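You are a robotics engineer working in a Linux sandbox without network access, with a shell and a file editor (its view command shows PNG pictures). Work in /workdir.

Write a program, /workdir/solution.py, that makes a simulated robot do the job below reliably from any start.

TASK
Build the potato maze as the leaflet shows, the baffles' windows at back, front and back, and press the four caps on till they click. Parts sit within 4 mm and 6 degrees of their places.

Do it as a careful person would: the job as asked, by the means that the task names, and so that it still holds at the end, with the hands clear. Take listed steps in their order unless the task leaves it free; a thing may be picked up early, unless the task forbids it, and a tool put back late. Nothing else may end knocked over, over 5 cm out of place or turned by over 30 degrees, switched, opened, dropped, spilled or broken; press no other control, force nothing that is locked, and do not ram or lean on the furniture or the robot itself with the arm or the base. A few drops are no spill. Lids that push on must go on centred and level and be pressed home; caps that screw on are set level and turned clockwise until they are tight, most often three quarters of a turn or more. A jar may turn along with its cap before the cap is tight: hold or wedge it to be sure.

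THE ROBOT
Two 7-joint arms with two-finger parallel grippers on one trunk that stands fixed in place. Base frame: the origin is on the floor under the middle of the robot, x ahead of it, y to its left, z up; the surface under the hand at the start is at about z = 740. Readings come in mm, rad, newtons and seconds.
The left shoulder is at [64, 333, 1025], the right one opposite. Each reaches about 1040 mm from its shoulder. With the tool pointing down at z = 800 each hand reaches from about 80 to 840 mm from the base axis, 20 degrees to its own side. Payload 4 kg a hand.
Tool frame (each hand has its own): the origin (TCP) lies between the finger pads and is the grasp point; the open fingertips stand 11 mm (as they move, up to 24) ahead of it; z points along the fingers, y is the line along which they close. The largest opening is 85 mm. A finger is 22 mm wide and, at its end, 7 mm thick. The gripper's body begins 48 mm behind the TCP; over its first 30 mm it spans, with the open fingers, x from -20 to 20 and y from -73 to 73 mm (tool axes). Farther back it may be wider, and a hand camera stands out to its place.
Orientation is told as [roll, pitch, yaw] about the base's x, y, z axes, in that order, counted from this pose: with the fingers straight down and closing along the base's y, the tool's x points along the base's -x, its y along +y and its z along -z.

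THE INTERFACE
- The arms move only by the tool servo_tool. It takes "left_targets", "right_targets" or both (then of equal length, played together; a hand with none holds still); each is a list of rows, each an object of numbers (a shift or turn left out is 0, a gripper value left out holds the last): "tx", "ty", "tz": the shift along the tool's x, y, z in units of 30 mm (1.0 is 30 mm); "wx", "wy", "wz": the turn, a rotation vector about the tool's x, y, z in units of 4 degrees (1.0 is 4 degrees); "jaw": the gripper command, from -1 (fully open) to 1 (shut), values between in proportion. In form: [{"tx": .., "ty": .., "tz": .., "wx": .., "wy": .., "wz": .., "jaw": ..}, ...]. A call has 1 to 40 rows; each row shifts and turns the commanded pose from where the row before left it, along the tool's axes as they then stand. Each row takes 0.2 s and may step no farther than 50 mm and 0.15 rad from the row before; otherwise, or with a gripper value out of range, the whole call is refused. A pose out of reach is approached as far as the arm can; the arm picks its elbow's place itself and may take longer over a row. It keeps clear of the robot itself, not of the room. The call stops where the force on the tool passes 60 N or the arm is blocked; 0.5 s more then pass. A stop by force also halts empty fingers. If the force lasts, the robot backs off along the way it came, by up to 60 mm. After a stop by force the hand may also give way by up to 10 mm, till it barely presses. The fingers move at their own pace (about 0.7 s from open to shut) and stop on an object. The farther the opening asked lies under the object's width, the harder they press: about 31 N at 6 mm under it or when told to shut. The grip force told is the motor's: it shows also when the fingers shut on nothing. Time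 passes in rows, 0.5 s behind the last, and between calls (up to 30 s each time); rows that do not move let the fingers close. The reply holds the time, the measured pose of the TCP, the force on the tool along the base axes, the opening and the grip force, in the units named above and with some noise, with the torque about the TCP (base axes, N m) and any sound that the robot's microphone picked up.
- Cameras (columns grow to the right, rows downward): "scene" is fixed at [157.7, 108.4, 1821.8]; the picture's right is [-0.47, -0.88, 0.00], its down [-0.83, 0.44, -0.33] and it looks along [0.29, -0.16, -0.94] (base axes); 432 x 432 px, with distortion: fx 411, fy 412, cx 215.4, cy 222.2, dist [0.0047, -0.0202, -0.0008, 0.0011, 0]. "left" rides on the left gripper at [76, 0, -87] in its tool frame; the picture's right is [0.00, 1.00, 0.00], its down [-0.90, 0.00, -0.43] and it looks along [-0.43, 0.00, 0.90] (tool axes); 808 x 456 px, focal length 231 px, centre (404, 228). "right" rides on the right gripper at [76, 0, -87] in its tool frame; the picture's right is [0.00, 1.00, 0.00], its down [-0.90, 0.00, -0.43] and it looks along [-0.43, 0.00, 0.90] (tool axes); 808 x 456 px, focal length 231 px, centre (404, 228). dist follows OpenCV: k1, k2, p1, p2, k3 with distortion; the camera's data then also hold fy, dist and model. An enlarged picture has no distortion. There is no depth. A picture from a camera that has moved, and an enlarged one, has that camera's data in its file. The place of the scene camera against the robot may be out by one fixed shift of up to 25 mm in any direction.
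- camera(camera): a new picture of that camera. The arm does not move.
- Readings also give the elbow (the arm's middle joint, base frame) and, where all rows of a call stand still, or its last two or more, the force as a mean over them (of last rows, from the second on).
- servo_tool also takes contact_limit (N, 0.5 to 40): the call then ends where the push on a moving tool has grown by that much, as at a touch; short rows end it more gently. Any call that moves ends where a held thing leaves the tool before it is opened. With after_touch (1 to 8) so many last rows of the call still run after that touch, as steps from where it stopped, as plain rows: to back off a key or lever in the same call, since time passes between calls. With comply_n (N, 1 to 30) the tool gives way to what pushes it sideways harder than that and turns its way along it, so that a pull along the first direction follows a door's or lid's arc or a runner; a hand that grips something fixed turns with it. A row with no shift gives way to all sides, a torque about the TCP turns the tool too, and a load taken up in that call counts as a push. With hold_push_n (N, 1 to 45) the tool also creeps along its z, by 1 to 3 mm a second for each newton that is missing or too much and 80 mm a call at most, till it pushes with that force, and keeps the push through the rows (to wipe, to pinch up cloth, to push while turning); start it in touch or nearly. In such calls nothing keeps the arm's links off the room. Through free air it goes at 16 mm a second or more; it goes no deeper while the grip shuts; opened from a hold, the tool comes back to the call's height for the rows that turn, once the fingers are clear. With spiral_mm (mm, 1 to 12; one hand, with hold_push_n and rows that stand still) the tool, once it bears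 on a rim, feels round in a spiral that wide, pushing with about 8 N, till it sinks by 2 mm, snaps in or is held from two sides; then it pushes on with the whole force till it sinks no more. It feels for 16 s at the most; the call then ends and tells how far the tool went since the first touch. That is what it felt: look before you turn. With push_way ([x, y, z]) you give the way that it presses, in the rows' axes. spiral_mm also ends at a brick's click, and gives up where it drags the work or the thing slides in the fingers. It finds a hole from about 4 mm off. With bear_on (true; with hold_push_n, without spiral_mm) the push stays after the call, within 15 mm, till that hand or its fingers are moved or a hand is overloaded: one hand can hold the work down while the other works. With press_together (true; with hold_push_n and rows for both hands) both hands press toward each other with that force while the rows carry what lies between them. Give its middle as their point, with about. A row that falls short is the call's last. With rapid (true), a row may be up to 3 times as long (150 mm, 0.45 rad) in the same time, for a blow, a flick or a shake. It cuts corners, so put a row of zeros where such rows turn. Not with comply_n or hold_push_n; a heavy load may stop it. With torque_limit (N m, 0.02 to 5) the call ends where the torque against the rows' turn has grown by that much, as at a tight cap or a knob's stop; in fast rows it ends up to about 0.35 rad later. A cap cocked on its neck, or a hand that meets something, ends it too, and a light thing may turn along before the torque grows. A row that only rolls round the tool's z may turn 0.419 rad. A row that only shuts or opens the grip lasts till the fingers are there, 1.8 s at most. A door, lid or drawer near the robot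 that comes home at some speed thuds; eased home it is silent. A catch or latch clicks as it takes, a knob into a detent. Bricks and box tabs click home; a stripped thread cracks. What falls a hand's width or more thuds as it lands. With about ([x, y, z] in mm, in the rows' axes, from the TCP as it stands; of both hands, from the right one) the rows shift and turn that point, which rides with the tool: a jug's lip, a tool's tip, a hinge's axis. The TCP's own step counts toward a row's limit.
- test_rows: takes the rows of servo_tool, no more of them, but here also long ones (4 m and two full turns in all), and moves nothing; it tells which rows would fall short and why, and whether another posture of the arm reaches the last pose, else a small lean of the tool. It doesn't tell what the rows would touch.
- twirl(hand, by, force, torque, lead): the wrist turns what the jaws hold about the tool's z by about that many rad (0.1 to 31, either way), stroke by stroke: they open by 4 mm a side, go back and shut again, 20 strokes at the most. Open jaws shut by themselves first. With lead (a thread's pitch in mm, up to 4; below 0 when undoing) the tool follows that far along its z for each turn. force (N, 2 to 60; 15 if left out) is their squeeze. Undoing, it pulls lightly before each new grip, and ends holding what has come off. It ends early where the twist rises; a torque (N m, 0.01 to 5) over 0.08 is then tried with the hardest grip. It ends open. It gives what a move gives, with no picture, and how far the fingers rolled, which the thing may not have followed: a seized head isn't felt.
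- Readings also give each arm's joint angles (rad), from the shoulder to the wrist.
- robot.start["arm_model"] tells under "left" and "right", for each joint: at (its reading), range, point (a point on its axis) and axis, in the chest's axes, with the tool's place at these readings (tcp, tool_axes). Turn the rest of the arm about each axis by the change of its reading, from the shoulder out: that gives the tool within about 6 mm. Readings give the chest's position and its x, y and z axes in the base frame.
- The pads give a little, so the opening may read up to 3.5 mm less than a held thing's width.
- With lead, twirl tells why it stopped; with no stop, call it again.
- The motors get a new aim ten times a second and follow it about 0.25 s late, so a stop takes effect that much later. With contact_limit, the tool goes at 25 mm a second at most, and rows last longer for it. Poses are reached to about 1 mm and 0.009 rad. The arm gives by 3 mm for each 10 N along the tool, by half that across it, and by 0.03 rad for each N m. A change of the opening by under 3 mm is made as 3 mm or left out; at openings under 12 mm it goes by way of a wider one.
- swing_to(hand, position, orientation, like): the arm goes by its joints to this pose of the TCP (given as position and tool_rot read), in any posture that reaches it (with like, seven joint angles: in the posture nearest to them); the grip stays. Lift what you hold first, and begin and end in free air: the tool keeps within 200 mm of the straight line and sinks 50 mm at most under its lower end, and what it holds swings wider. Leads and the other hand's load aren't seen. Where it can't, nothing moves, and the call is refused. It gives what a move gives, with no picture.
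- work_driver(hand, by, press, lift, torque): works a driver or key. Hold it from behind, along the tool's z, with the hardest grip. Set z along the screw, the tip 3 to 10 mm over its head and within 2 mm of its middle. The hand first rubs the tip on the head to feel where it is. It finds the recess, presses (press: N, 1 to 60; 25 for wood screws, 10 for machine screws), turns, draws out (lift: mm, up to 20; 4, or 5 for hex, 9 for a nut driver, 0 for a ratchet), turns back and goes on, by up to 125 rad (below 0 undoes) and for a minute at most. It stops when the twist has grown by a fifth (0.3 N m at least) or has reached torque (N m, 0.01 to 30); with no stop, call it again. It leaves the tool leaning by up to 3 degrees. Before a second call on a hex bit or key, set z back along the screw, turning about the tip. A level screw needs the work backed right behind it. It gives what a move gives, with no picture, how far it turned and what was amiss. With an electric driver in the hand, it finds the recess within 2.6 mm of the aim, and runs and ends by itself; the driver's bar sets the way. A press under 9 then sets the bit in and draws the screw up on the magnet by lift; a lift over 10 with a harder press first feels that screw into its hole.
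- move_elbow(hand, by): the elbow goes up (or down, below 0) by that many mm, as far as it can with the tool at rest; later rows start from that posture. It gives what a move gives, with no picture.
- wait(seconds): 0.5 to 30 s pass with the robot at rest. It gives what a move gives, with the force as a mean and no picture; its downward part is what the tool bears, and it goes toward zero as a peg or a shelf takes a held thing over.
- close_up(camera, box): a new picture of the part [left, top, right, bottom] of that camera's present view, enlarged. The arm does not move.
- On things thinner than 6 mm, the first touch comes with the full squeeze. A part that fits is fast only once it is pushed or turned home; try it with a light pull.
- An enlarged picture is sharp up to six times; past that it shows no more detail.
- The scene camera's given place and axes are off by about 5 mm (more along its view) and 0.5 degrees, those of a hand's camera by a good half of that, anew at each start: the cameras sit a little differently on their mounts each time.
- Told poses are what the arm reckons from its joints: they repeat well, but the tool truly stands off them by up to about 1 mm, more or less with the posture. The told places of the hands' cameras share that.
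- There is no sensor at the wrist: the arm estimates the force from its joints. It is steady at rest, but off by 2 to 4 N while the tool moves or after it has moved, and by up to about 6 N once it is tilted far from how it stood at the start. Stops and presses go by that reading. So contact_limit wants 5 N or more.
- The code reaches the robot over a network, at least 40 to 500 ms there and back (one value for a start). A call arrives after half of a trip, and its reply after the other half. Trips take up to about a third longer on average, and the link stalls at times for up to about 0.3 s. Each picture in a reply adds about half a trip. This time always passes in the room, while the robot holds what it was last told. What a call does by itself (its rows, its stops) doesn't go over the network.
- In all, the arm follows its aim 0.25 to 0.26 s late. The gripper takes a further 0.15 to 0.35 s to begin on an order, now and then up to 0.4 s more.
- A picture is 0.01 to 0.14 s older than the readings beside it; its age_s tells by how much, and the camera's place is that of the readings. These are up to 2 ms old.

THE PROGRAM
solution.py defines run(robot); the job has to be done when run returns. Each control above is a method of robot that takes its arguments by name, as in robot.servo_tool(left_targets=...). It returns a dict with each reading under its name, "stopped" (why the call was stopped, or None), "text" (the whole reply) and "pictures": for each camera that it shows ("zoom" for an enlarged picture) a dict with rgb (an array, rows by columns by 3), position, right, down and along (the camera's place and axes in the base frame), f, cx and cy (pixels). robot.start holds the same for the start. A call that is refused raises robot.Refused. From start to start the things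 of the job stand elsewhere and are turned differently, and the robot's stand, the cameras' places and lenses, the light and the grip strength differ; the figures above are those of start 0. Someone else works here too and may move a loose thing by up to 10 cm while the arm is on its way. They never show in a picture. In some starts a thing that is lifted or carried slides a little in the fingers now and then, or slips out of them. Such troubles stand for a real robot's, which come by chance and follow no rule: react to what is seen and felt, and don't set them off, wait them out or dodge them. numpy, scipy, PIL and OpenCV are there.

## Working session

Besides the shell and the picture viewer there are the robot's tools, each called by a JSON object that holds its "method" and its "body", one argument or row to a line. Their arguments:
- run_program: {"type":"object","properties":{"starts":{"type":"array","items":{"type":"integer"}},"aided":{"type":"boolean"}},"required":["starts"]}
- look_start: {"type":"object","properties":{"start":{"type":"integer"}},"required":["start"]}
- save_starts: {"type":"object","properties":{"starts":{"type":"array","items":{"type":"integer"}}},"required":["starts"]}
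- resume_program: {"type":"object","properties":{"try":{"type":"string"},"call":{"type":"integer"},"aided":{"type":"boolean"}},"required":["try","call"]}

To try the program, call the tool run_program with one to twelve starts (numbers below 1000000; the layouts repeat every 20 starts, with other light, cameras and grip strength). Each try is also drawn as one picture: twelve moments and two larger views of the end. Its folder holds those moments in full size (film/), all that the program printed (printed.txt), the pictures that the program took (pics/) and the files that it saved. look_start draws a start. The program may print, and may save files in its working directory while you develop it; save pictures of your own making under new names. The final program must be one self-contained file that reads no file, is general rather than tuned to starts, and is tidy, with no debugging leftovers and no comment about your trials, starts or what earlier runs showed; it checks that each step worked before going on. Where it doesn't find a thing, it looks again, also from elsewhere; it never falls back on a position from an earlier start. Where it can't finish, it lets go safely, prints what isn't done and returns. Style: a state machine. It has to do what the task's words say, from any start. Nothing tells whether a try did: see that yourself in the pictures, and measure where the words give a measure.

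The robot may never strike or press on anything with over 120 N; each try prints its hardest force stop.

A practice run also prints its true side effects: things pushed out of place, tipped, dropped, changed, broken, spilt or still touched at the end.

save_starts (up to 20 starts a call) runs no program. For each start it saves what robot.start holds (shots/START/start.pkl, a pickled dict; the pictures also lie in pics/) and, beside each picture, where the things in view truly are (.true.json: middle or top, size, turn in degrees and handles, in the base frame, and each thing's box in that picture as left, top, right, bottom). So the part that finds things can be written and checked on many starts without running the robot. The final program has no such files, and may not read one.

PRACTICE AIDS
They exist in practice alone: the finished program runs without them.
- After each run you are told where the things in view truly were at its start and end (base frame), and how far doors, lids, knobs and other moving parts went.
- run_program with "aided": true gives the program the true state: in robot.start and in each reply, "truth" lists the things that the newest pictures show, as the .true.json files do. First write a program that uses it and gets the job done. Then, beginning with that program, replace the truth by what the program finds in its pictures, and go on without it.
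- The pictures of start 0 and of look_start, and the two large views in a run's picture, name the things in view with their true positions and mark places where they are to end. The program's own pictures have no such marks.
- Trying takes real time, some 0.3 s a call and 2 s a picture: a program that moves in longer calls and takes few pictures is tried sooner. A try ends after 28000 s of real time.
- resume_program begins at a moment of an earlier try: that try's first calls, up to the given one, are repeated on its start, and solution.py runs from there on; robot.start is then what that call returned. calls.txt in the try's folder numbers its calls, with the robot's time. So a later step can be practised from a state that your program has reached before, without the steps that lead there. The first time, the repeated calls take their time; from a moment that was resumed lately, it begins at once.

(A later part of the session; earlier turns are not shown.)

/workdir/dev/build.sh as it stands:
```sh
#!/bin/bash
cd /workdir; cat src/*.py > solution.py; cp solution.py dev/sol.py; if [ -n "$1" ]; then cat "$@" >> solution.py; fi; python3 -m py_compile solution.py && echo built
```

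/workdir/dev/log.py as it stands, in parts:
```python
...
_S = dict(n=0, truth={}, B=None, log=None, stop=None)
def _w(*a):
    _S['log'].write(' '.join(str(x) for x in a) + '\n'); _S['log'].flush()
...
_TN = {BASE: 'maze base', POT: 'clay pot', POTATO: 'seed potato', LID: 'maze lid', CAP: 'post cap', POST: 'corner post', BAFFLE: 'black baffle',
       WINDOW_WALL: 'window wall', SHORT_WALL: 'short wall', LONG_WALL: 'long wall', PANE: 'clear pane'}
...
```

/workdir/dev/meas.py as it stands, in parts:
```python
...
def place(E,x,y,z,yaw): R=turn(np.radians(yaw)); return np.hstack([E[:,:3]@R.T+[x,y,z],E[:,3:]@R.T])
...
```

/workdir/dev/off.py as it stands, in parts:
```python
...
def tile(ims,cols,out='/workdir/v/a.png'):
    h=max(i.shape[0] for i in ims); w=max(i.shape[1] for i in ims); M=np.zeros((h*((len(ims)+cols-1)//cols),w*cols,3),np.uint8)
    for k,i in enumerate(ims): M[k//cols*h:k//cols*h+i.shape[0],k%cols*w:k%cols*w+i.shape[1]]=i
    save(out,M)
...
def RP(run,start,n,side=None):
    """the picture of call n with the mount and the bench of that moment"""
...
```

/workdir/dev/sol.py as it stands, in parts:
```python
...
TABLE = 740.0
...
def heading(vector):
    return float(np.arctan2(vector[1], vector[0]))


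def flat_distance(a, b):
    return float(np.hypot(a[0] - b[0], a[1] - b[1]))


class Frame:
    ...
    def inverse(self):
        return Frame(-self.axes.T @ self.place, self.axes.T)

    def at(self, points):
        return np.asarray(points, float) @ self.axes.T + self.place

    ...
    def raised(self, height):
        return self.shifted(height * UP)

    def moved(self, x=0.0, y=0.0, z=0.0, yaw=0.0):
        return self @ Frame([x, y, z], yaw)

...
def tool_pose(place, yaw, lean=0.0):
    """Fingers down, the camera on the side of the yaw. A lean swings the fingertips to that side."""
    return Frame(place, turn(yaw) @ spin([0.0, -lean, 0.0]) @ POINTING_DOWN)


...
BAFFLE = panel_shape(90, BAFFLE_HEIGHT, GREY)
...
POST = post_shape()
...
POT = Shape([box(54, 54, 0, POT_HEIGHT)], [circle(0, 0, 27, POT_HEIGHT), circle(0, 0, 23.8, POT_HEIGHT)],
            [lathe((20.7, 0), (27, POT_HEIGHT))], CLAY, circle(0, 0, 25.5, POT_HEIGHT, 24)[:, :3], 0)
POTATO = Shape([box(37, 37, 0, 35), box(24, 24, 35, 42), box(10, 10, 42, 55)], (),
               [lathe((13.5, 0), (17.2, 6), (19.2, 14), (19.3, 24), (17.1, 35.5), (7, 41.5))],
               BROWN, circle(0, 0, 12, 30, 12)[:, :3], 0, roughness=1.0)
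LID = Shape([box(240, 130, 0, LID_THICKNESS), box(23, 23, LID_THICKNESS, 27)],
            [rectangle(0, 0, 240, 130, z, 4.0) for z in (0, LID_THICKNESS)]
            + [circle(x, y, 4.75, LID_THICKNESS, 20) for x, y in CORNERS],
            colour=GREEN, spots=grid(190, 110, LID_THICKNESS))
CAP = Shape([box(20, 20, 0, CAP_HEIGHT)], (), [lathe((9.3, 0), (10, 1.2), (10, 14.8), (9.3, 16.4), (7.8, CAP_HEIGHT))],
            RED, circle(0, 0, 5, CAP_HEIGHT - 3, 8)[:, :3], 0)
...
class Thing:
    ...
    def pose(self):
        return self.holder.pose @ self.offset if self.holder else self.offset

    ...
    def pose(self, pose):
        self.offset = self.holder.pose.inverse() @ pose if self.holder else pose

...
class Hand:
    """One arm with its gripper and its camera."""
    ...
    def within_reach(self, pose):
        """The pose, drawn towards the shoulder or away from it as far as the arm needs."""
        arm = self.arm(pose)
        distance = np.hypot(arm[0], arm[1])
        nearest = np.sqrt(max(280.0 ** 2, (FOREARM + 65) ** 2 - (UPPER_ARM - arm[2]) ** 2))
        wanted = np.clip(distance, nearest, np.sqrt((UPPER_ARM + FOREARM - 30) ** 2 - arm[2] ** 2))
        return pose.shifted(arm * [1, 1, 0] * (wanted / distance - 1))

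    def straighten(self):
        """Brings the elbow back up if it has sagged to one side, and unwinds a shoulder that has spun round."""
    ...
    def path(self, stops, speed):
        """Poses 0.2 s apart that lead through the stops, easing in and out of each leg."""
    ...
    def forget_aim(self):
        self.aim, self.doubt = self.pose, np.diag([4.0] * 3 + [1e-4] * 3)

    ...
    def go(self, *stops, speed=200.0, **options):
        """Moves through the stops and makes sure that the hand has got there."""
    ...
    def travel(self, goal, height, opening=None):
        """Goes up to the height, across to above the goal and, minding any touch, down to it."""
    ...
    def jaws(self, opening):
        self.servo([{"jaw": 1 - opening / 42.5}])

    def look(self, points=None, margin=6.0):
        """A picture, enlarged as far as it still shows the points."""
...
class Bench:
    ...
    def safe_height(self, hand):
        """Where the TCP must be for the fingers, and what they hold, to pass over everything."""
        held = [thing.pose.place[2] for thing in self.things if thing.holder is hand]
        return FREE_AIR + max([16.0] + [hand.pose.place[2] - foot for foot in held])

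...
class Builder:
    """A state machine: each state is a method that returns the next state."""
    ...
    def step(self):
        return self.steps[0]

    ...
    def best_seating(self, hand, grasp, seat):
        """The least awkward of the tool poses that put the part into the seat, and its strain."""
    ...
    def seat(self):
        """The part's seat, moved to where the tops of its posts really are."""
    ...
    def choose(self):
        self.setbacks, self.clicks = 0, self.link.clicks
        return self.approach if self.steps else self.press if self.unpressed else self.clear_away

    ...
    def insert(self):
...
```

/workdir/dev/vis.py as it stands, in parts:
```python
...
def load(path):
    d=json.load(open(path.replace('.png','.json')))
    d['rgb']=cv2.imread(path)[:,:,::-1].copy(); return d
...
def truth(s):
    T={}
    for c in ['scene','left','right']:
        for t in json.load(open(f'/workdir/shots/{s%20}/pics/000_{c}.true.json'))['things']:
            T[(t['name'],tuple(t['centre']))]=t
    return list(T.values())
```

View /workdir/start0/pics/000_scene.png

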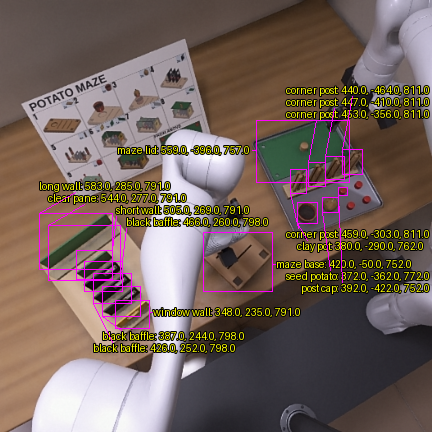

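```bash
cd /workdir && for r in 015_start23 017_start47 019_start23 020_start61 020_start67 020_start74 020_start76 020_start78; do echo "=== $r"; n=$(grep -n -m1 -E "left the tool|thing held|not in the fingers" runs/$r/log.txt | cut -d: -f1); sed -n "1,$((n+3))p" runs/$r/log.txt | grep -E "^  #|^==|^!!" | tail -9 | sed -E 's/ q\[.*\] ey-?[0-9]+//' | cut -c1-190; done
```

```text
=== 015_start23
  #137 t238 l 1r {'contact_limit': 9} p[503.2 358.9 883. ] F[-1.   0.2  0.9] w21.8  
  #139 t241 l 2r {'contact_limit': 9} p[503.5 359.8 843.1] F[1.  0.5 0.2] w21.8  
  #140 t242 l 1r  p[503.5 359.7 843. ] F[1.  0.5 0.2] w4.1  
  #142 t245 l 12r  p[503.3 359.3 988. ] F[ 1.   0.  -1.1] w4.1  
== align baffle 2 #142 t245 real244
  #143 t249 l 17r  p[436.4  16.5 987. ] F[-0.3  1.2 -1.4] w0.0 stopped in row 16 (left hand): the held thing left the tool; ['heard: thud']
!! SETBACK the left hand did not get where it should: stopped in row 16 (left hand): the held thing left the tool; the commanded pose is now the measured one
== recover baffle 2 #143 t249 real247
  #144 t252 l 12r  p[ 485.7  292.4 1000. ] F[ 0.8 -0.4 -1.2] w0.0  
=== 017_start47
== take long wall #256 t446 real487
  #257 t448 l 2r  p[615.9 329.9 916.8] F[-0.9 -1.   0.6] w22.0  
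  #258 t450 l 2r {'contact_limit': 9} p[615.8 330.  869.8] F[-1.4 -0.2 -0.7] w22.0  
  #260 t452 l 2r {'contact_limit': 9} p[615.3 330.7 831.4] F[-0.9 -0.2  0.6] w22.0  
  #261 t454 l 1r  p[615.1 330.7 831.6] F[-1.1 -0.1  1. ] w4.0  
  #263 t456 l 12r  p[615.4 330.6 927.8] F[ 0.7 -0.9 -0.1] w0.0 stopped in row 10 (left hand): the held thing left the tool; 
!! SETBACK the left hand did not get where it should: stopped in row 10 (left hand): the held thing left the tool; the commanded pose is now the measured one
== recover long wall #263 t456 real496
  #264 t459 l 8r  p[435.9 275.1 999.9] F[0.2 0.2 0. ] w0.0  
=== 019_start23
== take short wall #256 t439 real572
  #257 t446 l 27r  p[583.5 365.3 917.5] F[ 0.9  0.3 -0.4] w21.8  
  #258 t448 l 2r {'contact_limit': 9} p[583.1 365.7 868.9] F[ 0.2  0.5 -0.6] w21.8  
  #260 t451 l 2r {'contact_limit': 9} p[583.3 365.2 825.3] F[ 0.7  1.1 -0.5] w21.8  
  #261 t452 l 1r  p[583.2 365.1 825.1] F[ 0.6  1.2 -0.5] w4.1  
  #263 t454 l 12r  p[583.  365.4 927.6] F[ 1.   0.7 -0.3] w0.0 stopped in row 10 (left hand): the held thing left the tool; 
!! SETBACK the left hand did not get where it should: stopped in row 10 (left hand): the held thing left the tool; the commanded pose is now the measured one
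== recover short wall #263 t454 real589
  #264 t456 l 6r  p[ 485.6  292.6 1000.4] F[ 0.   0.7 -1.1] w0.0  
=== 020_start61
  #260 t453 l 12r  p[460.8 388.6 982.3] F[-1.   0.7 -1.9] w4.0  
== align window wall #260 t453 real602
  #261 t458 l 15r  p[596.4 -43.5 983.1] F[-1.2  1.  -1.8] w4.0  
== insert window wall #263 t458 real611
  #264 t459 l 1r  p[ 595.9  -43.3 1007.9] F[-0.7  1.2  0.1] w0.0  ['heard: thud']
  #265 t460 l 1r  p[ 598.2  -40.5 1007.9] F[-1.1  0.4 -0.8] w0.0 stopped in row 1 (left hand): the held thing left the tool;  
!! SETBACK the left hand did not get where it should: stopped in row 1 (left hand): the held thing left the tool; the commanded pose is now the measured one
== recover window wall #265 t460 real613
  #266 t464 l 14r  p[ 527.9  331.1 1000.3] F[ 0.1 -0.2 -1.1] w0.0  
=== 020_start67
== take potato #45 t97 real160
  #46 t98 r 1r  p[ 362.7 -225.   917.5] F[-0.4  0.4  1.8] w56.1  
  #47 t102 r 5r {'contact_limit': 9} p[ 362.6 -224.8  831.3] F[-1.7  2.4  2.9] w56.1  
  #49 t105 r 3r {'contact_limit': 9} p[ 362.8 -225.4  782.2] F[-0.2 -0.8  1.7] w56.1  
  #50 t107 r 1r  p[ 362.8 -225.4  782.4] F[-0.1 -0.6  1.9] w36.7  
  #52 t109 r 12r  p[ 363.5 -224.9  886.4] F[-0.5  2.9  1.9] w0.0 stopped in row 10 (right hand): the held thing left the tool 
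!! SETBACK the right hand did not get where it should: stopped in row 10 (right hand): the held thing left the tool; the commanded pose is now the measured one
== recover potato #52 t109 real173
  #53 t111 r 6r  p[ 363.6 -224.6  917.8] F[-1.9  0.2 -0.4] w0.0  
=== 020_start74
  #123 t252 l 12r  p[568.8 527.6 994.6] F[-0.3 -0.4  0.7] w4.0  
== align baffle 3 #123 t252 real333
  #124 t255 l 11r  p[519.3 192.6 994.4] F[-0.8  0.1  1.7] w4.0  
== insert baffle 3 #126 t255 real340
  #127 t257 l 1r  p[492.4 216.2 994.5] F[-0.2  0.3  0.3] w4.0  
  #128 t262 l 6r {'contact_limit': 9} p[492.7 216.2 874.6] F[ 1.4 -1.1  0. ] w0.0 stopped in row 6 (left hand): the held thing left the tool;  
!! SETBACK the left hand did not get where it should: stopped in row 6 (left hand): the held thing left the tool; the commanded pose is now the measured one
== recover baffle 3 #128 t262 real348
  #129 t264 l 6r  p[492.  216.3 918.4] F[-1.   0.3 -0.3] w0.0  
=== 020_start76
== take lid #324 t656 real843
  #325 t658 r 1r  p[ 619.5 -299.1  918.2] F[ 0.1 -2.  -1.5] w42.2  
  #326 t663 r 5r {'contact_limit': 9} p[ 620.1 -299.   804.7] F[ 0.4 -1.1  1. ] w42.2  
  #328 t666 r 2r {'contact_limit': 9} p[ 619.9 -298.7  775.1] F[ 0.  -1.3  0.9] w42.2  
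  #329 t667 r 1r  p[ 619.9 -298.7  775.2] F[-0.3 -0.8  0.7] w22.9  
  #331 t670 r 12r  p[ 619.6 -298.7  872.3] F[-0.5 -0.8 -0.8] w0.0 stopped in row 9 (right hand): the held thing left the tool; 
!! SETBACK the right hand did not get where it should: stopped in row 9 (right hand): the held thing left the tool; the commanded pose is now the measured one
== recover lid #331 t670 real856
  #332 t672 r 6r  p[ 619.6 -298.6  918.1] F[-0.9 -0.5 -2. ] w0.0  
=== 020_start78
  #46 t122 l 1r  p[ 293.3 -222.3  917.2] F[-0.5 -1.2  0.1] w56.3  
  #47 t123 l 1r  p[ 294.6 -222.1  917.3] F[-1.1 -1.3  0.3] w56.3  
  #48 t127 l 5r {'contact_limit': 9} p[ 294.5 -221.8  830.7] F[ 0.8 -0.4  1.9] w56.3  
  #50 t131 l 3r {'contact_limit': 9} p[ 294.1 -221.5  781.8] F[0.6 0.8 2.7] w56.3  
  #51 t133 l 1r  p[ 294.1 -221.5  782. ] F[0.5 0.7 2.8] w37.8  
  #53 t136 l 12r  p[ 294.4 -221.3  815.4] F[ 0.2 -0.5  1.3] w24.0 stopped in row 7 (left hand): the held thing left the tool;  
!! SETBACK the left hand did not get where it should: stopped in row 7 (left hand): the held thing left the tool; the commanded pose is now the measured one
== recover potato #53 t136 real171
  #54 t139 l 11r  p[ 294.  -221.2  940. ] F[ 0.1 -0.1 -0.3] w4.8  
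```

```bash
cd /workdir && cat dev/slides2.py; python3 dev/slides2.py runs/020_* runs/019_* 2>&1 | cut -c1-260 | head -60
```

```text
import sys,re
for R in sys.argv[1:]:
    out=[]; state=''
    for l in open(R+'/log.txt'):
        if l.startswith('=='): m=re.match(r'== (\w+) (.*?) ?#',l); state,part=m[1],m[2]; first=True
        elif state=='insert' and l.startswith('    fit '+part) and first:
            first=False; d=[float(x) for x in re.search(r' d\[(.*?)\]',l)[1].split()]
            if abs(d[2])>1.3: out.append(f'{part}:{d[2]:.0f}')
        elif 'left the tool' in l and l.startswith('  #'): out.append(f'DROP({part},{state})')
    print(R[5:],*out)
020_start61 DROP(window wall,insert)
020_start62 post 1:-4
020_start64 baffle 2:-2 clear pane:2 clear pane:1 clear pane:-2
020_start65 post 1:-2
020_start66 baffle 1:2
020_start67 DROP(potato,take)
020_start73 post 3:2
020_start74 baffle 2:3 DROP(baffle 3,insert)
020_start76 baffle 1:1 DROP(lid,take) cap 2:-1
020_start77 baffle 1:1 window wall:-2 long wall:2 cap 4:-1
020_start78 DROP(potato,take)
020_start79 long wall:1
019_start23 baffle 2:2 DROP(short wall,take)
019_start47 baffle 1:-1 baffle 2:-2 cap 2:-1
019_start50
019_start60 clear pane:-1
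019_start62 potato:2
019_start63 long wall:-2
019_start66
019_start68 potato:3 baffle 1:-2 short wall:-2
019_start69
019_start71
019_start72 post 2:-3
019_start75
```

```bash
cd /workdir && cat dev/slides.py; python3 dev/slides.py runs/020_* runs/019_* runs/017_* 2>&1 | cut -c1-200; grep -A22 "^== take baffle 3" runs/020_start74/log.txt | sed -E 's/ q\[.*\] ey-?[0-9]+//' | cut -c1-190 | tail -14;  grep -A12 "^== insert baffle 3" runs/020_start74/log.txt | sed -E 's/ q\[.*\] ey-?[0-9]+//' | cut -c1-190 | head -12
```

```text
"""truth of the held part in the tool's frame, picture by picture; prints changes"""
import sys,json,numpy as np
TN={'pot':'clay pot','potato':'seed potato','lid':'maze lid','cap':'post cap','post':'corner post','baffle':'black baffle'}
for R in sys.argv[1:]:
    T={n:t for n,t in map(json.loads,open(R+'/truth.jsonl'))}; last={}
    for d in map(json.loads,open(R+'/pics.jsonl')):
        for name,holder,off in d['things']:
            if holder==d['side'] and d['n'] in T:
                p,A=map(np.array,d['tool']); c=[t for t in T[d['n']] if t['name']==TN.get(name.split()[0],name)]
                if not c: continue
                t=min(c,key=lambda t:np.linalg.norm(p-t['centre'])); yaw=np.arctan2(A[1,0],A[0,0])
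                v=np.array(t['centre'])-p; v=np.array([v[0]*np.cos(yaw)+v[1]*np.sin(yaw),-v[0]*np.sin(yaw)+v[1]*np.cos(yaw),v[2],t['tilt'],(t['yaw']-np.degrees(yaw))%90])
                if np.linalg.norm(v[:3])>150: continue
                if name in last and d['n']-last[name][0]<12:
                    e=v-last[name][1]; e[4]=(e[4]+45)%90-45
                    if abs(e[2])>1.6 or np.hypot(*e[:2])>2.6 or abs(e[3])>1 or abs(e[4])>1.6: print(R[5:],name,last[name][0],'->',d['n'],'dx dy dz dtilt dyaw',np.round(e,1))
                last[name]=d['n'],v
020_start61 potato 53 -> 56 dx dy dz dtilt dyaw [ 1.7 -0.6 -5.6  3.   3.2]
020_start61 window wall 259 -> 262 dx dy dz dtilt dyaw [ -0.9  -0.5 -30.9   1.    0.4]
020_start62 baffle 3 117 -> 120 dx dy dz dtilt dyaw [-0.8 -0.1 -4.3  0.  -0. ]
020_start62 post 1 143 -> 146 dx dy dz dtilt dyaw [  3.9  -0.7 -26.6   1.    0.1]
020_start62 post 1 147 -> 151 dx dy dz dtilt dyaw [-0.   1.6 -2.8 -1.   0.1]
020_start62 post 2 172 -> 175 dx dy dz dtilt dyaw [-0.  -0.5 -2.3  0.   0.3]
020_start62 cap 4 431 -> 434 dx dy dz dtilt dyaw [  1.3   0.8  -0.4   0.  -10.1]
020_start64 post 4 227 -> 230 dx dy dz dtilt dyaw [-0.8 -0.2 -3.8  0.  -0.8]
020_start64 clear pane 356 -> 360 dx dy dz dtilt dyaw [ 0.3  0.9 -2.5  0.   0. ]
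020_start65 cap 4 425 -> 428 dx dy dz dtilt dyaw [-35.3   1.2  18.4   0.    0.7]
020_start66 cap 4 407 -> 410 dx dy dz dtilt dyaw [-33.1  -0.1  19.2   0.    0.3]
020_start67 pot 33 -> 36 dx dy dz dtilt dyaw [-0.3  0.5  0.8  0.  -3.4]
020_start73 post 3 222 -> 225 dx dy dz dtilt dyaw [-1.9 -2.1  0.  -1.   0.3]
020_start73 cap 4 461 -> 465 dx dy dz dtilt dyaw [-33.8   0.2  17.7   0.   -0.5]
020_start74 pot 32 -> 35 dx dy dz dtilt dyaw [2.5 1.6 0.  0.  0.5]
020_start74 potato 56 -> 59 dx dy dz dtilt dyaw [ 0.3 -2.3 -1.6  1.  -5.1]
020_start74 baffle 1 77 -> 80 dx dy dz dtilt dyaw [-2.6  2.1  0.5  0.  -0. ]
020_start74 baffle 2 99 -> 102 dx dy dz dtilt dyaw [ 2.5  3.3  0.9  0.  -0.4]
020_start76 baffle 2 101 -> 104 dx dy dz dtilt dyaw [-0.5 -0.6 -3.7  0.   0. ]
020_start76 post 1 153 -> 157 dx dy dz dtilt dyaw [ 0.1 -0.5  2.   0.  -0.5]
020_start76 post 3 194 -> 197 dx dy dz dtilt dyaw [1.6 2.4 0.6 0.  0.6]
020_start76 short wall 260 -> 263 dx dy dz dtilt dyaw [-0.1 -0.2 -2.4  0.   0.3]
020_start76 cap 1 363 -> 366 dx dy dz dtilt dyaw [ 0.7  0.8  1.7  1.  -2.3]
020_start76 cap 4 437 -> 440 dx dy dz dtilt dyaw [-33.9   0.3  19.6   0.    0. ]
020_start77 cap 4 444 -> 447 dx dy dz dtilt dyaw [-34.9  -1.4  18.9   0.    0.1]
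020_start78 potato 52 -> 56 dx dy dz dtilt dyaw [ -0.5  -2.6 -33.6   1.   -5.3]
020_start79 cap 4 430 -> 433 dx dy dz dtilt dyaw [-33.7   0.6  18.3   0.   -0.1]
019_start23 pot 32 -> 35 dx dy dz dtilt dyaw [ 0.1 -1.1 -1.   0.  -5. ]
019_start23 baffle 3 129 -> 132 dx dy dz dtilt dyaw [ 0.7  0.1 -4.2  0.  -0.3]
019_start23 post 2 174 -> 177 dx dy dz dtilt dyaw [-0.   0.6 -2.1  0.   0.2]
019_start23 post 4 218 -> 221 dx dy dz dtilt dyaw [ 0.9  0.3 -3.3  0.  -0. ]
019_start23 long wall 319 -> 322 dx dy dz dtilt dyaw [ 1.1 -0.4 -3.6  0.  -0.4]
019_start23 cap 4 459 -> 463 dx dy dz dtilt dyaw [-36.9   0.8  17.7   0.    0.2]
019_start47 window wall 233 -> 236 dx dy dz dtilt dyaw [ 0.  -0.3 -6.6  0.   0.6]
019_start47 short wall 256 -> 259 dx dy dz dtilt dyaw [ 0.4 -0.9 -6.6  0.   0.4]
019_start47 clear pane 303 -> 306 dx dy dz dtilt dyaw [ 0.4  0.8 -4.1  1.  -0.5]
019_start47 cap 4 432 -> 435 dx dy dz dtilt dyaw [-35.6   0.1  18.8   0.    0. ]
019_start50 cap 4 429 -> 432 dx dy dz dtilt dyaw [-33.9  -2.2  18.3   0.    0.2]
019_start60 window wall 240 -> 243 dx dy dz dtilt dyaw [  1.6  -0.6 -19.8   0.   -0.6]
019_start60 lid 329 -> 332 dx dy dz dtilt dyaw [-1.1  1.8 -1.7  0.  -3.2]
019_start60 cap 3 404 -> 407 dx dy dz dtilt dyaw [-33.2   0.7  18.3   0.    0.1]
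019_start62 potato 76 -> 79 dx dy dz dtilt dyaw [ 0.  -0.4 -0.1  2.   0.1]
019_start62 baffle 2 186 -> 189 dx dy dz dtilt dyaw [ 0.1  0.6 -6.8  0.   0.7]
019_start62 cap 4 511 -> 514 dx dy dz dtilt dyaw [-35.3   0.8  17.5   0.   -0.1]
019_start63 cap 4 411 -> 415 dx dy dz dtilt dyaw [-35.    0.9  18.2   0.    0.1]
019_start68 cap 4 433 -> 436 dx dy dz dtilt dyaw [-34.4   0.7  19.1   0.    0. ]
019_start71 post 2 167 -> 170 dx dy dz dtilt dyaw [-1.2 -0.6 -2.4  0.  -0.4]
019_start71 post 3 190 -> 193 dx dy dz dtilt dyaw [ -0.6   0.6 -14.    0.   -1. ]
019_start71 post 4 213 -> 216 dx dy dz dtilt dyaw [ 0.7 -0.7 -2.5  0.  -0.2]
019_start71 long wall 282 -> 285 dx dy dz dtilt dyaw [-0.5 -0.6 -6.   0.  -0.2]
019_start72 post 2 165 -> 168 dx dy dz dtilt dyaw [ 0.7  0.6 -1.8  0.   0. ]
019_start72 cap 4 414 -> 417 dx dy dz dtilt dyaw [-35.1  -0.9  18.8   0.    0.3]
019_start75 cap 4 418 -> 421 dx dy dz dtilt dyaw [-35.5   0.6  18.2   0.    0. ]
017_start41 clear pane 292 -> 295 dx dy dz dtilt dyaw [ 0.6 -0.6 -3.1  1.   0.4]
017_start41 cap 4 414 -> 417 dx dy dz dtilt dyaw [-35.    0.3   8.7   0.    0. ]
017_start44 potato 53 -> 56 dx dy dz dtilt dyaw [-1.4 -1.8 -0.9  2.  -4.1]
017_start44 baffle 1 75 -> 78 dx dy dz dtilt dyaw [-1.2  1.2 -3.8  0.   0.3]
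017_start44 post 4 225 -> 228 dx dy dz dtilt dyaw [-0.3 -0.6 -2.1  0.  -0.1]
017_start44 short wall 267 -> 270 dx dy dz dtilt dyaw [-0.7 -0.4 -5.2  0.   0.5]
017_start44 cap 4 421 -> 424 dx dy dz dtilt dyaw [-33.4   0.3   9.5   0.   -0.4]
017_start45 baffle 1 70 -> 73 dx dy dz dtilt dyaw [ 0.6 -0.3 -1.8  0.  -0. ]
017_start45 post 4 197 -> 200 dx dy dz dtilt dyaw [  0.3   0.6 -18.6   1.    0.3]
017_start45 window wall 220 -> 223 dx dy dz dtilt dyaw [-0.2  0.8 -2.9  0.  -0. ]
017_start45 cap 2 351 -> 354 dx dy dz dtilt dyaw [ 0.7 -0.2 -0.8  0.  -4.2]
017_start45 cap 3 375 -> 378 dx dy dz dtilt dyaw [-32.5   0.3   9.2   0.    0.3]
017_start47 baffle 2 95 -> 98 dx dy dz dtilt dyaw [ 0.1  0.9 -7.3  0.  -0.4]
017_start47 short wall 241 -> 244 dx dy dz dtilt dyaw [ 0.3 -0.6 -5.3  0.  -0.3]
017_start47 clear pane 295 -> 298 dx dy dz dtilt dyaw [  1.2  -0.1 -16.8   0.   -0.6]
017_start47 cap 1 338 -> 341 dx dy dz dtilt dyaw [-0.8  0.1  0.4  0.  -1.8]
017_start47 cap 4 410 -> 413 dx dy dz dtilt dyaw [-34.9   1.    8.4   0.    0. ]
017_start49 cap 4 405 -> 408 dx dy dz dtilt dyaw [-17.5   6.1   9.1   0.   -0.5]
017_start51 cap 4 409 -> 412 dx dy dz dtilt dyaw [-36.    1.1   8.4   0.    0.4]
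017_start53 cap 3 404 -> 407 dx dy dz dtilt dyaw [-34.8   0.6   9.6   0.   -0.1]
017_start54 cap 3 383 -> 386 dx dy dz dtilt dyaw [-34.    0.1   9.1   0.   -0.1]
017_start56 pot 29 -> 32 dx dy dz dtilt dyaw [-0.6  0.5  1.6  0.  -0. ]
017_start56 cap 4 401 -> 404 dx dy dz dtilt dyaw [-36.   -0.    8.7   0.   -0.1]
017_start57 cap 3 401 -> 404 dx dy dz dtilt dyaw [-34.3   0.4   8.2   0.    0. ]
017_start58 cap 3 370 -> 373 dx dy dz dtilt dyaw [ -8.3  -2.3   8.8   0.  -15.1]
  #123 t252 l 12r  p[568.8 527.6 994.6] F[-0.3 -0.4  0.7] w4.0  
== align baffle 3 #123 t252 real333
  #124 t255 l 11r  p[519.3 192.6 994.4] F[-0.8  0.1  1.7] w4.0  
    fit base [125] s1.5 -> 0.97 d[-0.49 -1.01  0.03][0.   0.   0.15] TRUTH d[-1.8  2.7  0. ] dyaw 0.1 tilt 0 
    fit baffle 3 [126] s0.5 -> 0.95 d[ 0.11 -0.3  -0.68][-0.03 -0.08 -0.03] TRUTH d[-0.7  0.5 -1. ] dyaw -0.1 tilt 0 
    fit baffle 3 [126] s0.5 -> 0.95 d[-0.27 -0.3   4.62][-0.03 -0.15 -0.03] TRUTH d[-0.7  0.2 -2.7] dyaw -0.1 tilt 0 
    fit baffle 3 [126] s0.5 -> 0.90 d[-0.46 -0.26  4.92][-0.05  0.37 -0.05] TRUTH d[-0.7 -0.4 -9.4] dyaw -0.1 tilt 0 
    fit baffle 3 [126] s0.5 -> 0.72 d[ 0.1  -0.35 -3.73][-0.01 -0.06  0.04] TRUTH d[ -0.7   0.5 -25.1] dyaw -0.0 tilt 0 
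== insert baffle 3 #126 t255 real340
  #127 t257 l 1r  p[492.4 216.2 994.5] F[-0.2  0.3  0.3] w4.0  
  #128 t262 l 6r {'contact_limit': 9} p[492.7 216.2 874.6] F[ 1.4 -1.1  0. ] w0.0 stopped in row 6 (left hand): the held thing left the tool;  
!! SETBACK the left hand did not get where it should: stopped in row 6 (left hand): the held thing left the tool; the commanded pose is now the measured one
== recover baffle 3 #128 t262 real348
  #129 t264 l 6r  p[492.  216.3 918.4] F[-1.   0.3 -0.3] w0.0  
== insert baffle 3 #126 t255 real340
  #127 t257 l 1r  p[492.4 216.2 994.5] F[-0.2  0.3  0.3] w4.0  
  #128 t262 l 6r {'contact_limit': 9} p[492.7 216.2 874.6] F[ 1.4 -1.1  0. ] w0.0 stopped in row 6 (left hand): the held thing left the tool;  
!! SETBACK the left hand did not get where it should: stopped in row 6 (left hand): the held thing left the tool; the commanded pose is now the measured one
== recover baffle 3 #128 t262 real348
  #129 t264 l 6r  p[492.  216.3 918.4] F[-1.   0.3 -0.3] w0.0  
  #130 t267 l 9r  p[536.2 459.3 999.5] F[ 0.7 -1.6  1.9] w0.0  
    fit rack [131] s1.5 -> 0.96 d[-0.53  0.04 -0.09][ 0.    0.   -0.01]  
== approach baffle 3 #131 t267 real354
    plan left lean 0 twist 66 spare 177
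  #132 t269 l 5r  p[494.  531.9 918.4] F[-0.9 -0.4  1.1] w22.0  
    fit rack [133] s1.5 -> 0.99 d[ 0.65 -0.17 -0.13][ 0.    0.   -0.01]  
```

```bash
cd /workdir && for r in 017_start47 019_start23 020_start76 020_start74 020_start61; do echo == $r; ls runs/$r | tr '\n' ' '; echo; tail -5 runs/$r/printed.txt; done; tail -30 runs/020_start76/calls.txt | head -5; python3 - <<'E'
import json
for l in open('/workdir/runs/020_start61/truth.jsonl'):
    n,T=json.loads(l)
    if n in(262,) or n>265 and n<275:
        for t in T:
            if t['name'] in('window wall','maze base'): print(n,t)
E
```

```text
== 017_start47
calls.txt film film.png log.txt pics pics.jsonl printed.txt solution.py truth.jsonl 
[#263 take] Setback: the left hand did not get where it should: stopped in row 10 (left hand): the held thing left the tool; the commanded pose is now the measured one.
The potato maze is built.
calls 469 clock 771 real 935
== 019_start23
calls.txt film film.png log.txt pics pics.jsonl printed.txt solution.py truth.jsonl 
[#276 approach] Setback: the short wall is not where it was.
[#281 approach] Setback: the short wall is not where it was.
[#286 approach] Setback: the short wall is not where it was.
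The potato maze is built.
calls 519 clock 817 real 1092
== 020_start76
calls.txt film film.png log.txt pics pics.jsonl printed.txt solution.py truth.jsonl 
[#331 take] Setback: the right hand did not get where it should: stopped in row 9 (right hand): the held thing left the tool; the commanded pose is now the measured one.
The potato maze is built.
calls 497 clock 966 real 1214
== 020_start74
calls.txt film film.png log.txt pics pics.jsonl printed.txt solution.py truth.jsonl 
[#147 approach] Setback: the baffle 3 is not where it was.
[#152 approach] Setback: the baffle 3 is not where it was.
[#157 approach] Setback: the baffle 3 is not where it was.
Not done: fit baffle 3, fit post 1, fit post 2, fit post 3, fit post 4, fit window wall, fit short wall, fit long wall, fit clear pane, fit lid, fit cap 1, fit cap 2, fit cap 3, fit cap 4.
calls 158 clock 301 real 386
== 020_start61
calls.txt film film.png log.txt pics pics.jsonl printed.txt solution.py truth.jsonl 
[#282 approach] Setback: the window wall is not where it was.
[#287 approach] Setback: the window wall is not where it was.
[#291 approach] Setback: the window wall is not where it was.
Not done: fit window wall, fit short wall, fit long wall, fit clear pane, fit lid, fit cap 1, fit cap 2, fit cap 3, fit cap 4.
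calls 293 clock 498 real 660
468 912.9 s servo_tool
469 914.5 s servo_tool
470 916.2 s servo_tool
471 917.9 s servo_tool
472 919.7 s servo_tool
262 {'name': 'maze base', 'centre': [609.0, 85.0, 752.0], 'size': [244.0, 134.0, 24.0], 'yaw': -89.0, 'tilt': 0, 'foot_top_z': [740.0, 764.0]}
262 {'name': 'window wall', 'centre': [596.0, -44.0, 917.0], 'size': [88.0, 4.0, 89.0], 'yaw': -179.0, 'tilt': 1, 'foot_top_z': [872.0, 962.0]}
267 {'name': 'maze base', 'centre': [609.0, 85.0, 752.0], 'size': [244.0, 134.0, 24.0], 'yaw': -89.0, 'tilt': 0, 'foot_top_z': [740.0, 764.0]}
267 {'name': 'window wall', 'centre': [742.0, -114.0, 750.0], 'size': [88.0, 4.0, 89.0], 'yaw': -13.0, 'tilt': 93, 'foot_top_z': [740.0, 760.0]}
269 {'name': 'maze base', 'centre': [609.0, 85.0, 752.0], 'size': [244.0, 134.0, 24.0], 'yaw': -89.0, 'tilt': 0, 'foot_top_z': [740.0, 764.0]}
272 {'name': 'maze base', 'centre': [609.0, 85.0, 752.0], 'size': [244.0, 134.0, 24.0], 'yaw': -89.0, 'tilt': 0, 'foot_top_z': [740.0, 764.0]}
272 {'name': 'window wall', 'centre': [742.0, -114.0, 750.0], 'size': [88.0, 4.0, 89.0], 'yaw': -13.0, 'tilt': 93, 'foot_top_z': [740.0, 760.0]}
274 {'name': 'maze base', 'centre': [609.0, 85.0, 752.0], 'size': [244.0, 134.0, 24.0], 'yaw': -89.0, 'tilt': 0, 'foot_top_z': [740.0, 764.0]}
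274 {'name': 'window wall', 'centre': [742.0, -114.0, 750.0], 'size': [88.0, 4.0, 89.0], 'yaw': -13.0, 'tilt': 93, 'foot_top_z': [740.0, 760.0]}
```

```bash
cd /workdir && python3 - <<'E'
import sys; sys.path.insert(0,'dev')
from off import *
ims=[]
for n in (262,267,272):
    p,b=RP(20,61,n); ims.append(p.rgb)
import json
L=[json.loads(l) for l in open('runs/020_start61/pics.jsonl')]
print([d['n'] for d in L][-16:])
ims.append(cv2.imread(sorted(glob.glob('runs/020_start61/film/*'))[-1])[...,::-1][:456,:808])
tile(ims,2)
E
ls runs/020_start61/film
```

```text
[256, 259, 262, 263, 267, 269, 272, 274, 276, 278, 280, 282, 285, 287, 289, 291]
00_0s.png
01_30s.png
02_65s.png
03_83s.png
04_106s.png
05_136s.png
06_179s.png
07_225s.png
08_281s.png
09_332s.png
10_417s.png
11_498s.png
```

View /workdir/v/a.png

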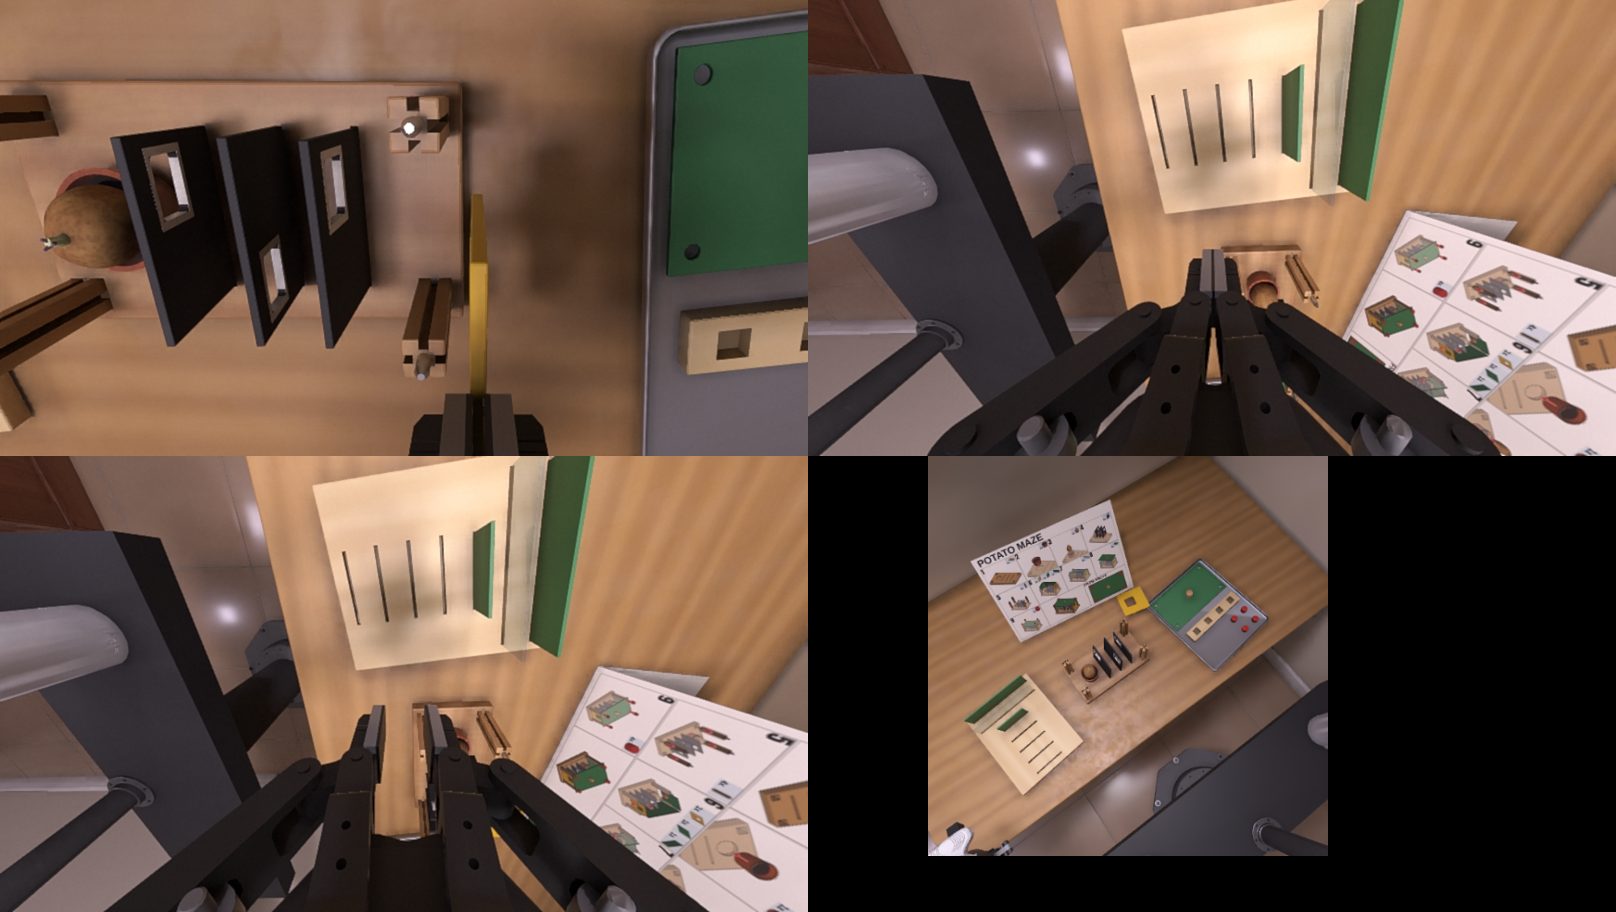

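```bash
cd /workdir && python3 - <<'E'
import pickle,numpy as np
s=pickle.load(open('shots/0/start.pkl','rb'))
for side in('left','right'):
    m=s['arm_model'][side]
    print(side,{k:v for k,v in m.items() if k!='joints'} if isinstance(m,dict) else m)
    for j in m['joints']: print(j)
E
cat shots/0/pics/000_scene.true.json | python3 -c "
import json,sys
T=json.load(sys.stdin)
T=T.get('things',T) if isinstance(T,dict) else T
for t in T: print({k:v for k,v in t.items() if k!='box'})" | head -30
cat > dev/drops.py <<'E'

# ======== dev: lets parts go on purpose and photographs where they end
import os as _os
_rng = np.random.default_rng()
_D = dict(mode=None, rows=None)
_servo0 = Hand.servo
def _servo(self, rows, **o):
    if _D['rows'] and len(rows) >= 3:
        lo, hi = _D['rows']; k = min(len(rows) - 1, int(_rng.integers(lo, max(lo + 1, min(hi, len(rows)))))); _D['rows'] = None
        rows = rows[:k + 4]; rows[k]['jaw'] = 1 - (self.width + 12) / 42.5
        _servo0(self, rows, **o); _servo0(self, [{'tx': 0.0}] * 3); self.forget_aim()
        raise _Dropped()
    return _servo0(self, rows, **o)
Hand.servo = _servo
class _Dropped(Exception): pass
def _drops(B):
    bench = B.bench; state = B.survey
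    while state != B.choose:
        try: state = state()
        except Setback: B.setbacks += 1; state = B.survey
    out = open('drops.jsonl', 'w'); lost = set()
    while B.steps:
        part = B.step.part
        need = {POTATO: [bench.pot], CAP: [bench.lid]}.get(part.shape, B.step.guides)
        p = {POT: .25, POTATO: .7, BAFFLE: .4, POST: .12, LID: .4, CAP: .4}.get(part.shape, .55)
        if part is bench.posts[3]: p = .4
        mode = _rng.choice(['lift', 'carry', 'descent'], p=[.4, .4, .2]) if _rng.random() < p else None
        if lost & set(need): mode = _rng.choice(['lift', 'carry'])
        B.choose(); state = B.approach; n = len(B.steps)
        rise0 = B.rise
        try:
            while len(B.steps) == n:
                if state == B.take and mode == 'lift':
                    def rise(): _D['rows'] = (2, 7); rise0()
                    B.rise = rise
                if state == B.align and mode == 'carry': _D['rows'] = (1, 30)
                if state == B.insert and mode == 'descent':
                    B.hand.straighten(); tool, _ = B.best_seating(B.hand, part.offset.inverse(), B.seat())
                    B.hand.go(tool.raised(B.hand.aim.place[2] - tool.place[2]))
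                    _D['rows'] = (0, 5); B.hand.go(tool.raised(B.step.depth + 12), speed=60)
                    _D['rows'] = None
                state = state()
            continue
        except _Dropped: pass
        except Setback as e:
            _w('DEV setback', e); _D['rows'] = None; mode = 'fail'
            B.hand.jaws(B.step.grip.opening)
        finally: B.rise = rise0
        hand = B.hand; where = hand.pose.place.copy(); lost.add(part); part.holder, part.offset = None, None; B.steps.pop(0)
        try:
            B.rise(); hand.jaws(85); pics = []
            for shift, twist in (([-50, 0], 1.4), ([-50, 0], -1.4)):
                spot = where[:2] + shift; yaw = heading(spot - hand.shoulder[:2]) + twist * hand.outward
                hand.travel(hand.within_reach(tool_pose([*spot, TABLE + 260], yaw).moved(x=-70)), bench.safe_height(hand))
                pics.append(hand.look().n)
            known = [t.pose.at((t.shape.low + t.shape.high) / 2) for t in bench.things if t.shape is part.shape] + _D.setdefault(part.shape, [])
            T = [t for t in _S['last_truth'] if t['name'] == _TN[part.shape] and all(np.linalg.norm(k - t['centre']) > 8 for k in known)]
            t = min(T, key=lambda t: flat_distance(t['centre'], where)) if T else None
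            if t:
                c = np.array(t['centre']); _D[part.shape].append(c); r = np.linalg.norm(t['size']) / 2 + 15
                for twist in (-1.4, 0.6):
                    yaw = heading(c - hand.shoulder) + twist * hand.outward
                    hand.travel(hand.within_reach(tool_pose([*c[:2], TABLE + 190], yaw).moved(x=-90)), bench.safe_height(hand))
                    pics.append(hand.look(c + r * np.vstack([np.eye(3), -np.eye(3)])).n)
            out.write(_json.dumps(dict(name=part.name, mode=str(mode), where=where.tolist(), pics=pics, truth=t)) + '\n'); out.flush()
        except Setback as e: _w('DEV setback in looking', e)
Builder.run = _drops
E
dev/build.sh dev/log.py dev/drops.py
```

```text
left {'at': [0.87493, 0.34139, 0.13718, 1.49173, -0.0473, 1.31214, 2.40646], 'range': [[-3.05433, 3.05433], [-2.19911, 2.19911], [-3.05433, 3.05433], [0.03491, 2.53073], [-3.05433, 3.05433], [-2.04204, 2.04204], [-3.05433, 3.05433]], 'point': [[60.0, 330.0, -128.4], [64.1, 333.4, 0.0], [114.2, 283.5, 198.2], [155.0, 224.7, 396.2], [300.3, 85.1, 342.5], [376.3, 16.5, 315.3], [376.1, 16.4, 147.9]], 'axis': [[0.0, 0.0, -1.0], [0.7675, 0.641, 0.0], [0.2146, -0.257, 0.9423], [0.6778, 0.7338, 0.0458], [0.718, -0.6472, -0.2563], [0.6695, 0.7428, 0.0001], [-0.0002, 0.0004, -1.0]], 'slides': [False, False, False, False, False, False, False], 'tcp': [376.1, 16.5, 5.8], 'tool_axes': [[-1.0, -0.0016, 0.0002], [-0.0016, 1.0, 0.0004], [-0.0002, 0.0004, -1.0]]}
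{'name': 'maze base', 'centre': [420.0, -50.0, 752.0], 'size': [244.0, 134.0, 24.0], 'yaw': -162.0, 'tilt': 0, 'foot_top_z': [740.0, 764.0]}
{'name': 'window wall', 'centre': [348.0, 235.0, 791.0], 'size': [88.0, 4.0, 89.0], 'yaw': -78.0, 'tilt': 3, 'foot_top_z': [747.0, 836.0]}
{'name': 'black baffle', 'centre': [387.0, 244.0, 798.0], 'size': [90.0, 4.0, 102.0], 'yaw': -78.0, 'tilt': 2, 'foot_top_z': [747.0, 849.0]}
{'name': 'black baffle', 'centre': [426.0, 252.0, 798.0], 'size': [90.0, 4.0, 102.0], 'yaw': -78.0, 'tilt': 2, 'foot_top_z': [747.0, 849.0]}
{'name': 'black baffle', 'centre': [466.0, 260.0, 798.0], 'size': [90.0, 4.0, 102.0], 'yaw': -78.0, 'tilt': 2, 'foot_top_z': [747.0, 849.0]}
{'name': 'short wall', 'centre': [505.0, 269.0, 791.0], 'size': [88.0, 4.0, 89.0], 'yaw': -78.0, 'tilt': 2, 'foot_top_z': [747.0, 836.0]}
{'name': 'clear pane', 'centre': [544.0, 277.0, 791.0], 'size': [198.0, 4.0, 89.0], 'yaw': -78.0, 'tilt': 2, 'foot_top_z': [747.0, 836.0]}
{'name': 'long wall', 'centre': [583.0, 285.0, 791.0], 'size': [198.0, 4.0, 89.0], 'yaw': -78.0, 'tilt': 2, 'foot_top_z': [747.0, 836.0]}
{'name': 'corner post', 'centre': [459.0, -303.0, 811.0], 'size': [20.0, 20.0, 124.0], 'yaw': -97.0, 'tilt': 0, 'foot_top_z': [749.0, 873.0]}
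{'name': 'corner post', 'centre': [453.0, -356.0, 811.0], 'size': [20.0, 20.0, 124.0], 'yaw': -97.0, 'tilt': 0, 'foot_top_z': [749.0, 873.0]}
{'name': 'corner post', 'centre': [447.0, -410.0, 811.0], 'size': [20.0, 20.0, 124.0], 'yaw': -97.0, 'tilt': 0, 'foot_top_z': [749.0, 873.0]}
{'name': 'corner post', 'centre': [440.0, -464.0, 811.0], 'size': [20.0, 20.0, 124.0], 'yaw': -97.0, 'tilt': 0, 'foot_top_z': [749.0, 873.0]}
{'name': 'clay pot', 'centre': [380.0, -290.0, 762.0], 'size': [54.0, 54.0, 37.0], 'yaw': -97.0, 'tilt': 0, 'foot_top_z': [744.0, 781.0]}
{'name': 'seed potato', 'centre': [372.0, -362.0, 772.0], 'size': [37.0, 37.0, 55.0], 'yaw': -97.0, 'tilt': 0, 'foot_top_z': [744.0, 799.0]}
{'name': 'maze lid', 'centre': [559.0, -396.0, 757.0], 'size': [240.0, 130.0, 27.0], 'yaw': -97.0, 'tilt': 0, 'foot_top_z': [744.0, 771.0]}
{'name': 'post cap', 'centre': [392.0, -422.0, 752.0], 'size': [20.0, 20.0, 17.0], 'yaw': 83.0, 'tilt': 0, 'foot_top_z': [744.0, 761.0]}
builtTraceback (most recent call last):
  File "<stdin>", line 6, in <module>
KeyError: 'joints'
```

```bash
cd /workdir && python3 - <<'E'
s=open('dev/drops.py').read()
s=s.replace("""        if lost & set(need): mode = _rng.choice(['lift', 'carry'])
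""","""        if lost & set(need): mode = _rng.choice(['lift', 'carry']); B.step.guides = ()
""").replace("part.holder, part.offset = None, None; B.steps.pop(0)","part.holder, part.offset = None, None; B.steps.pop(0); bench.kit.remove(part)")
open('dev/drops.py','w').write(s)
E
dev/build.sh dev/log.py dev/drops.py
```

```text
built
```

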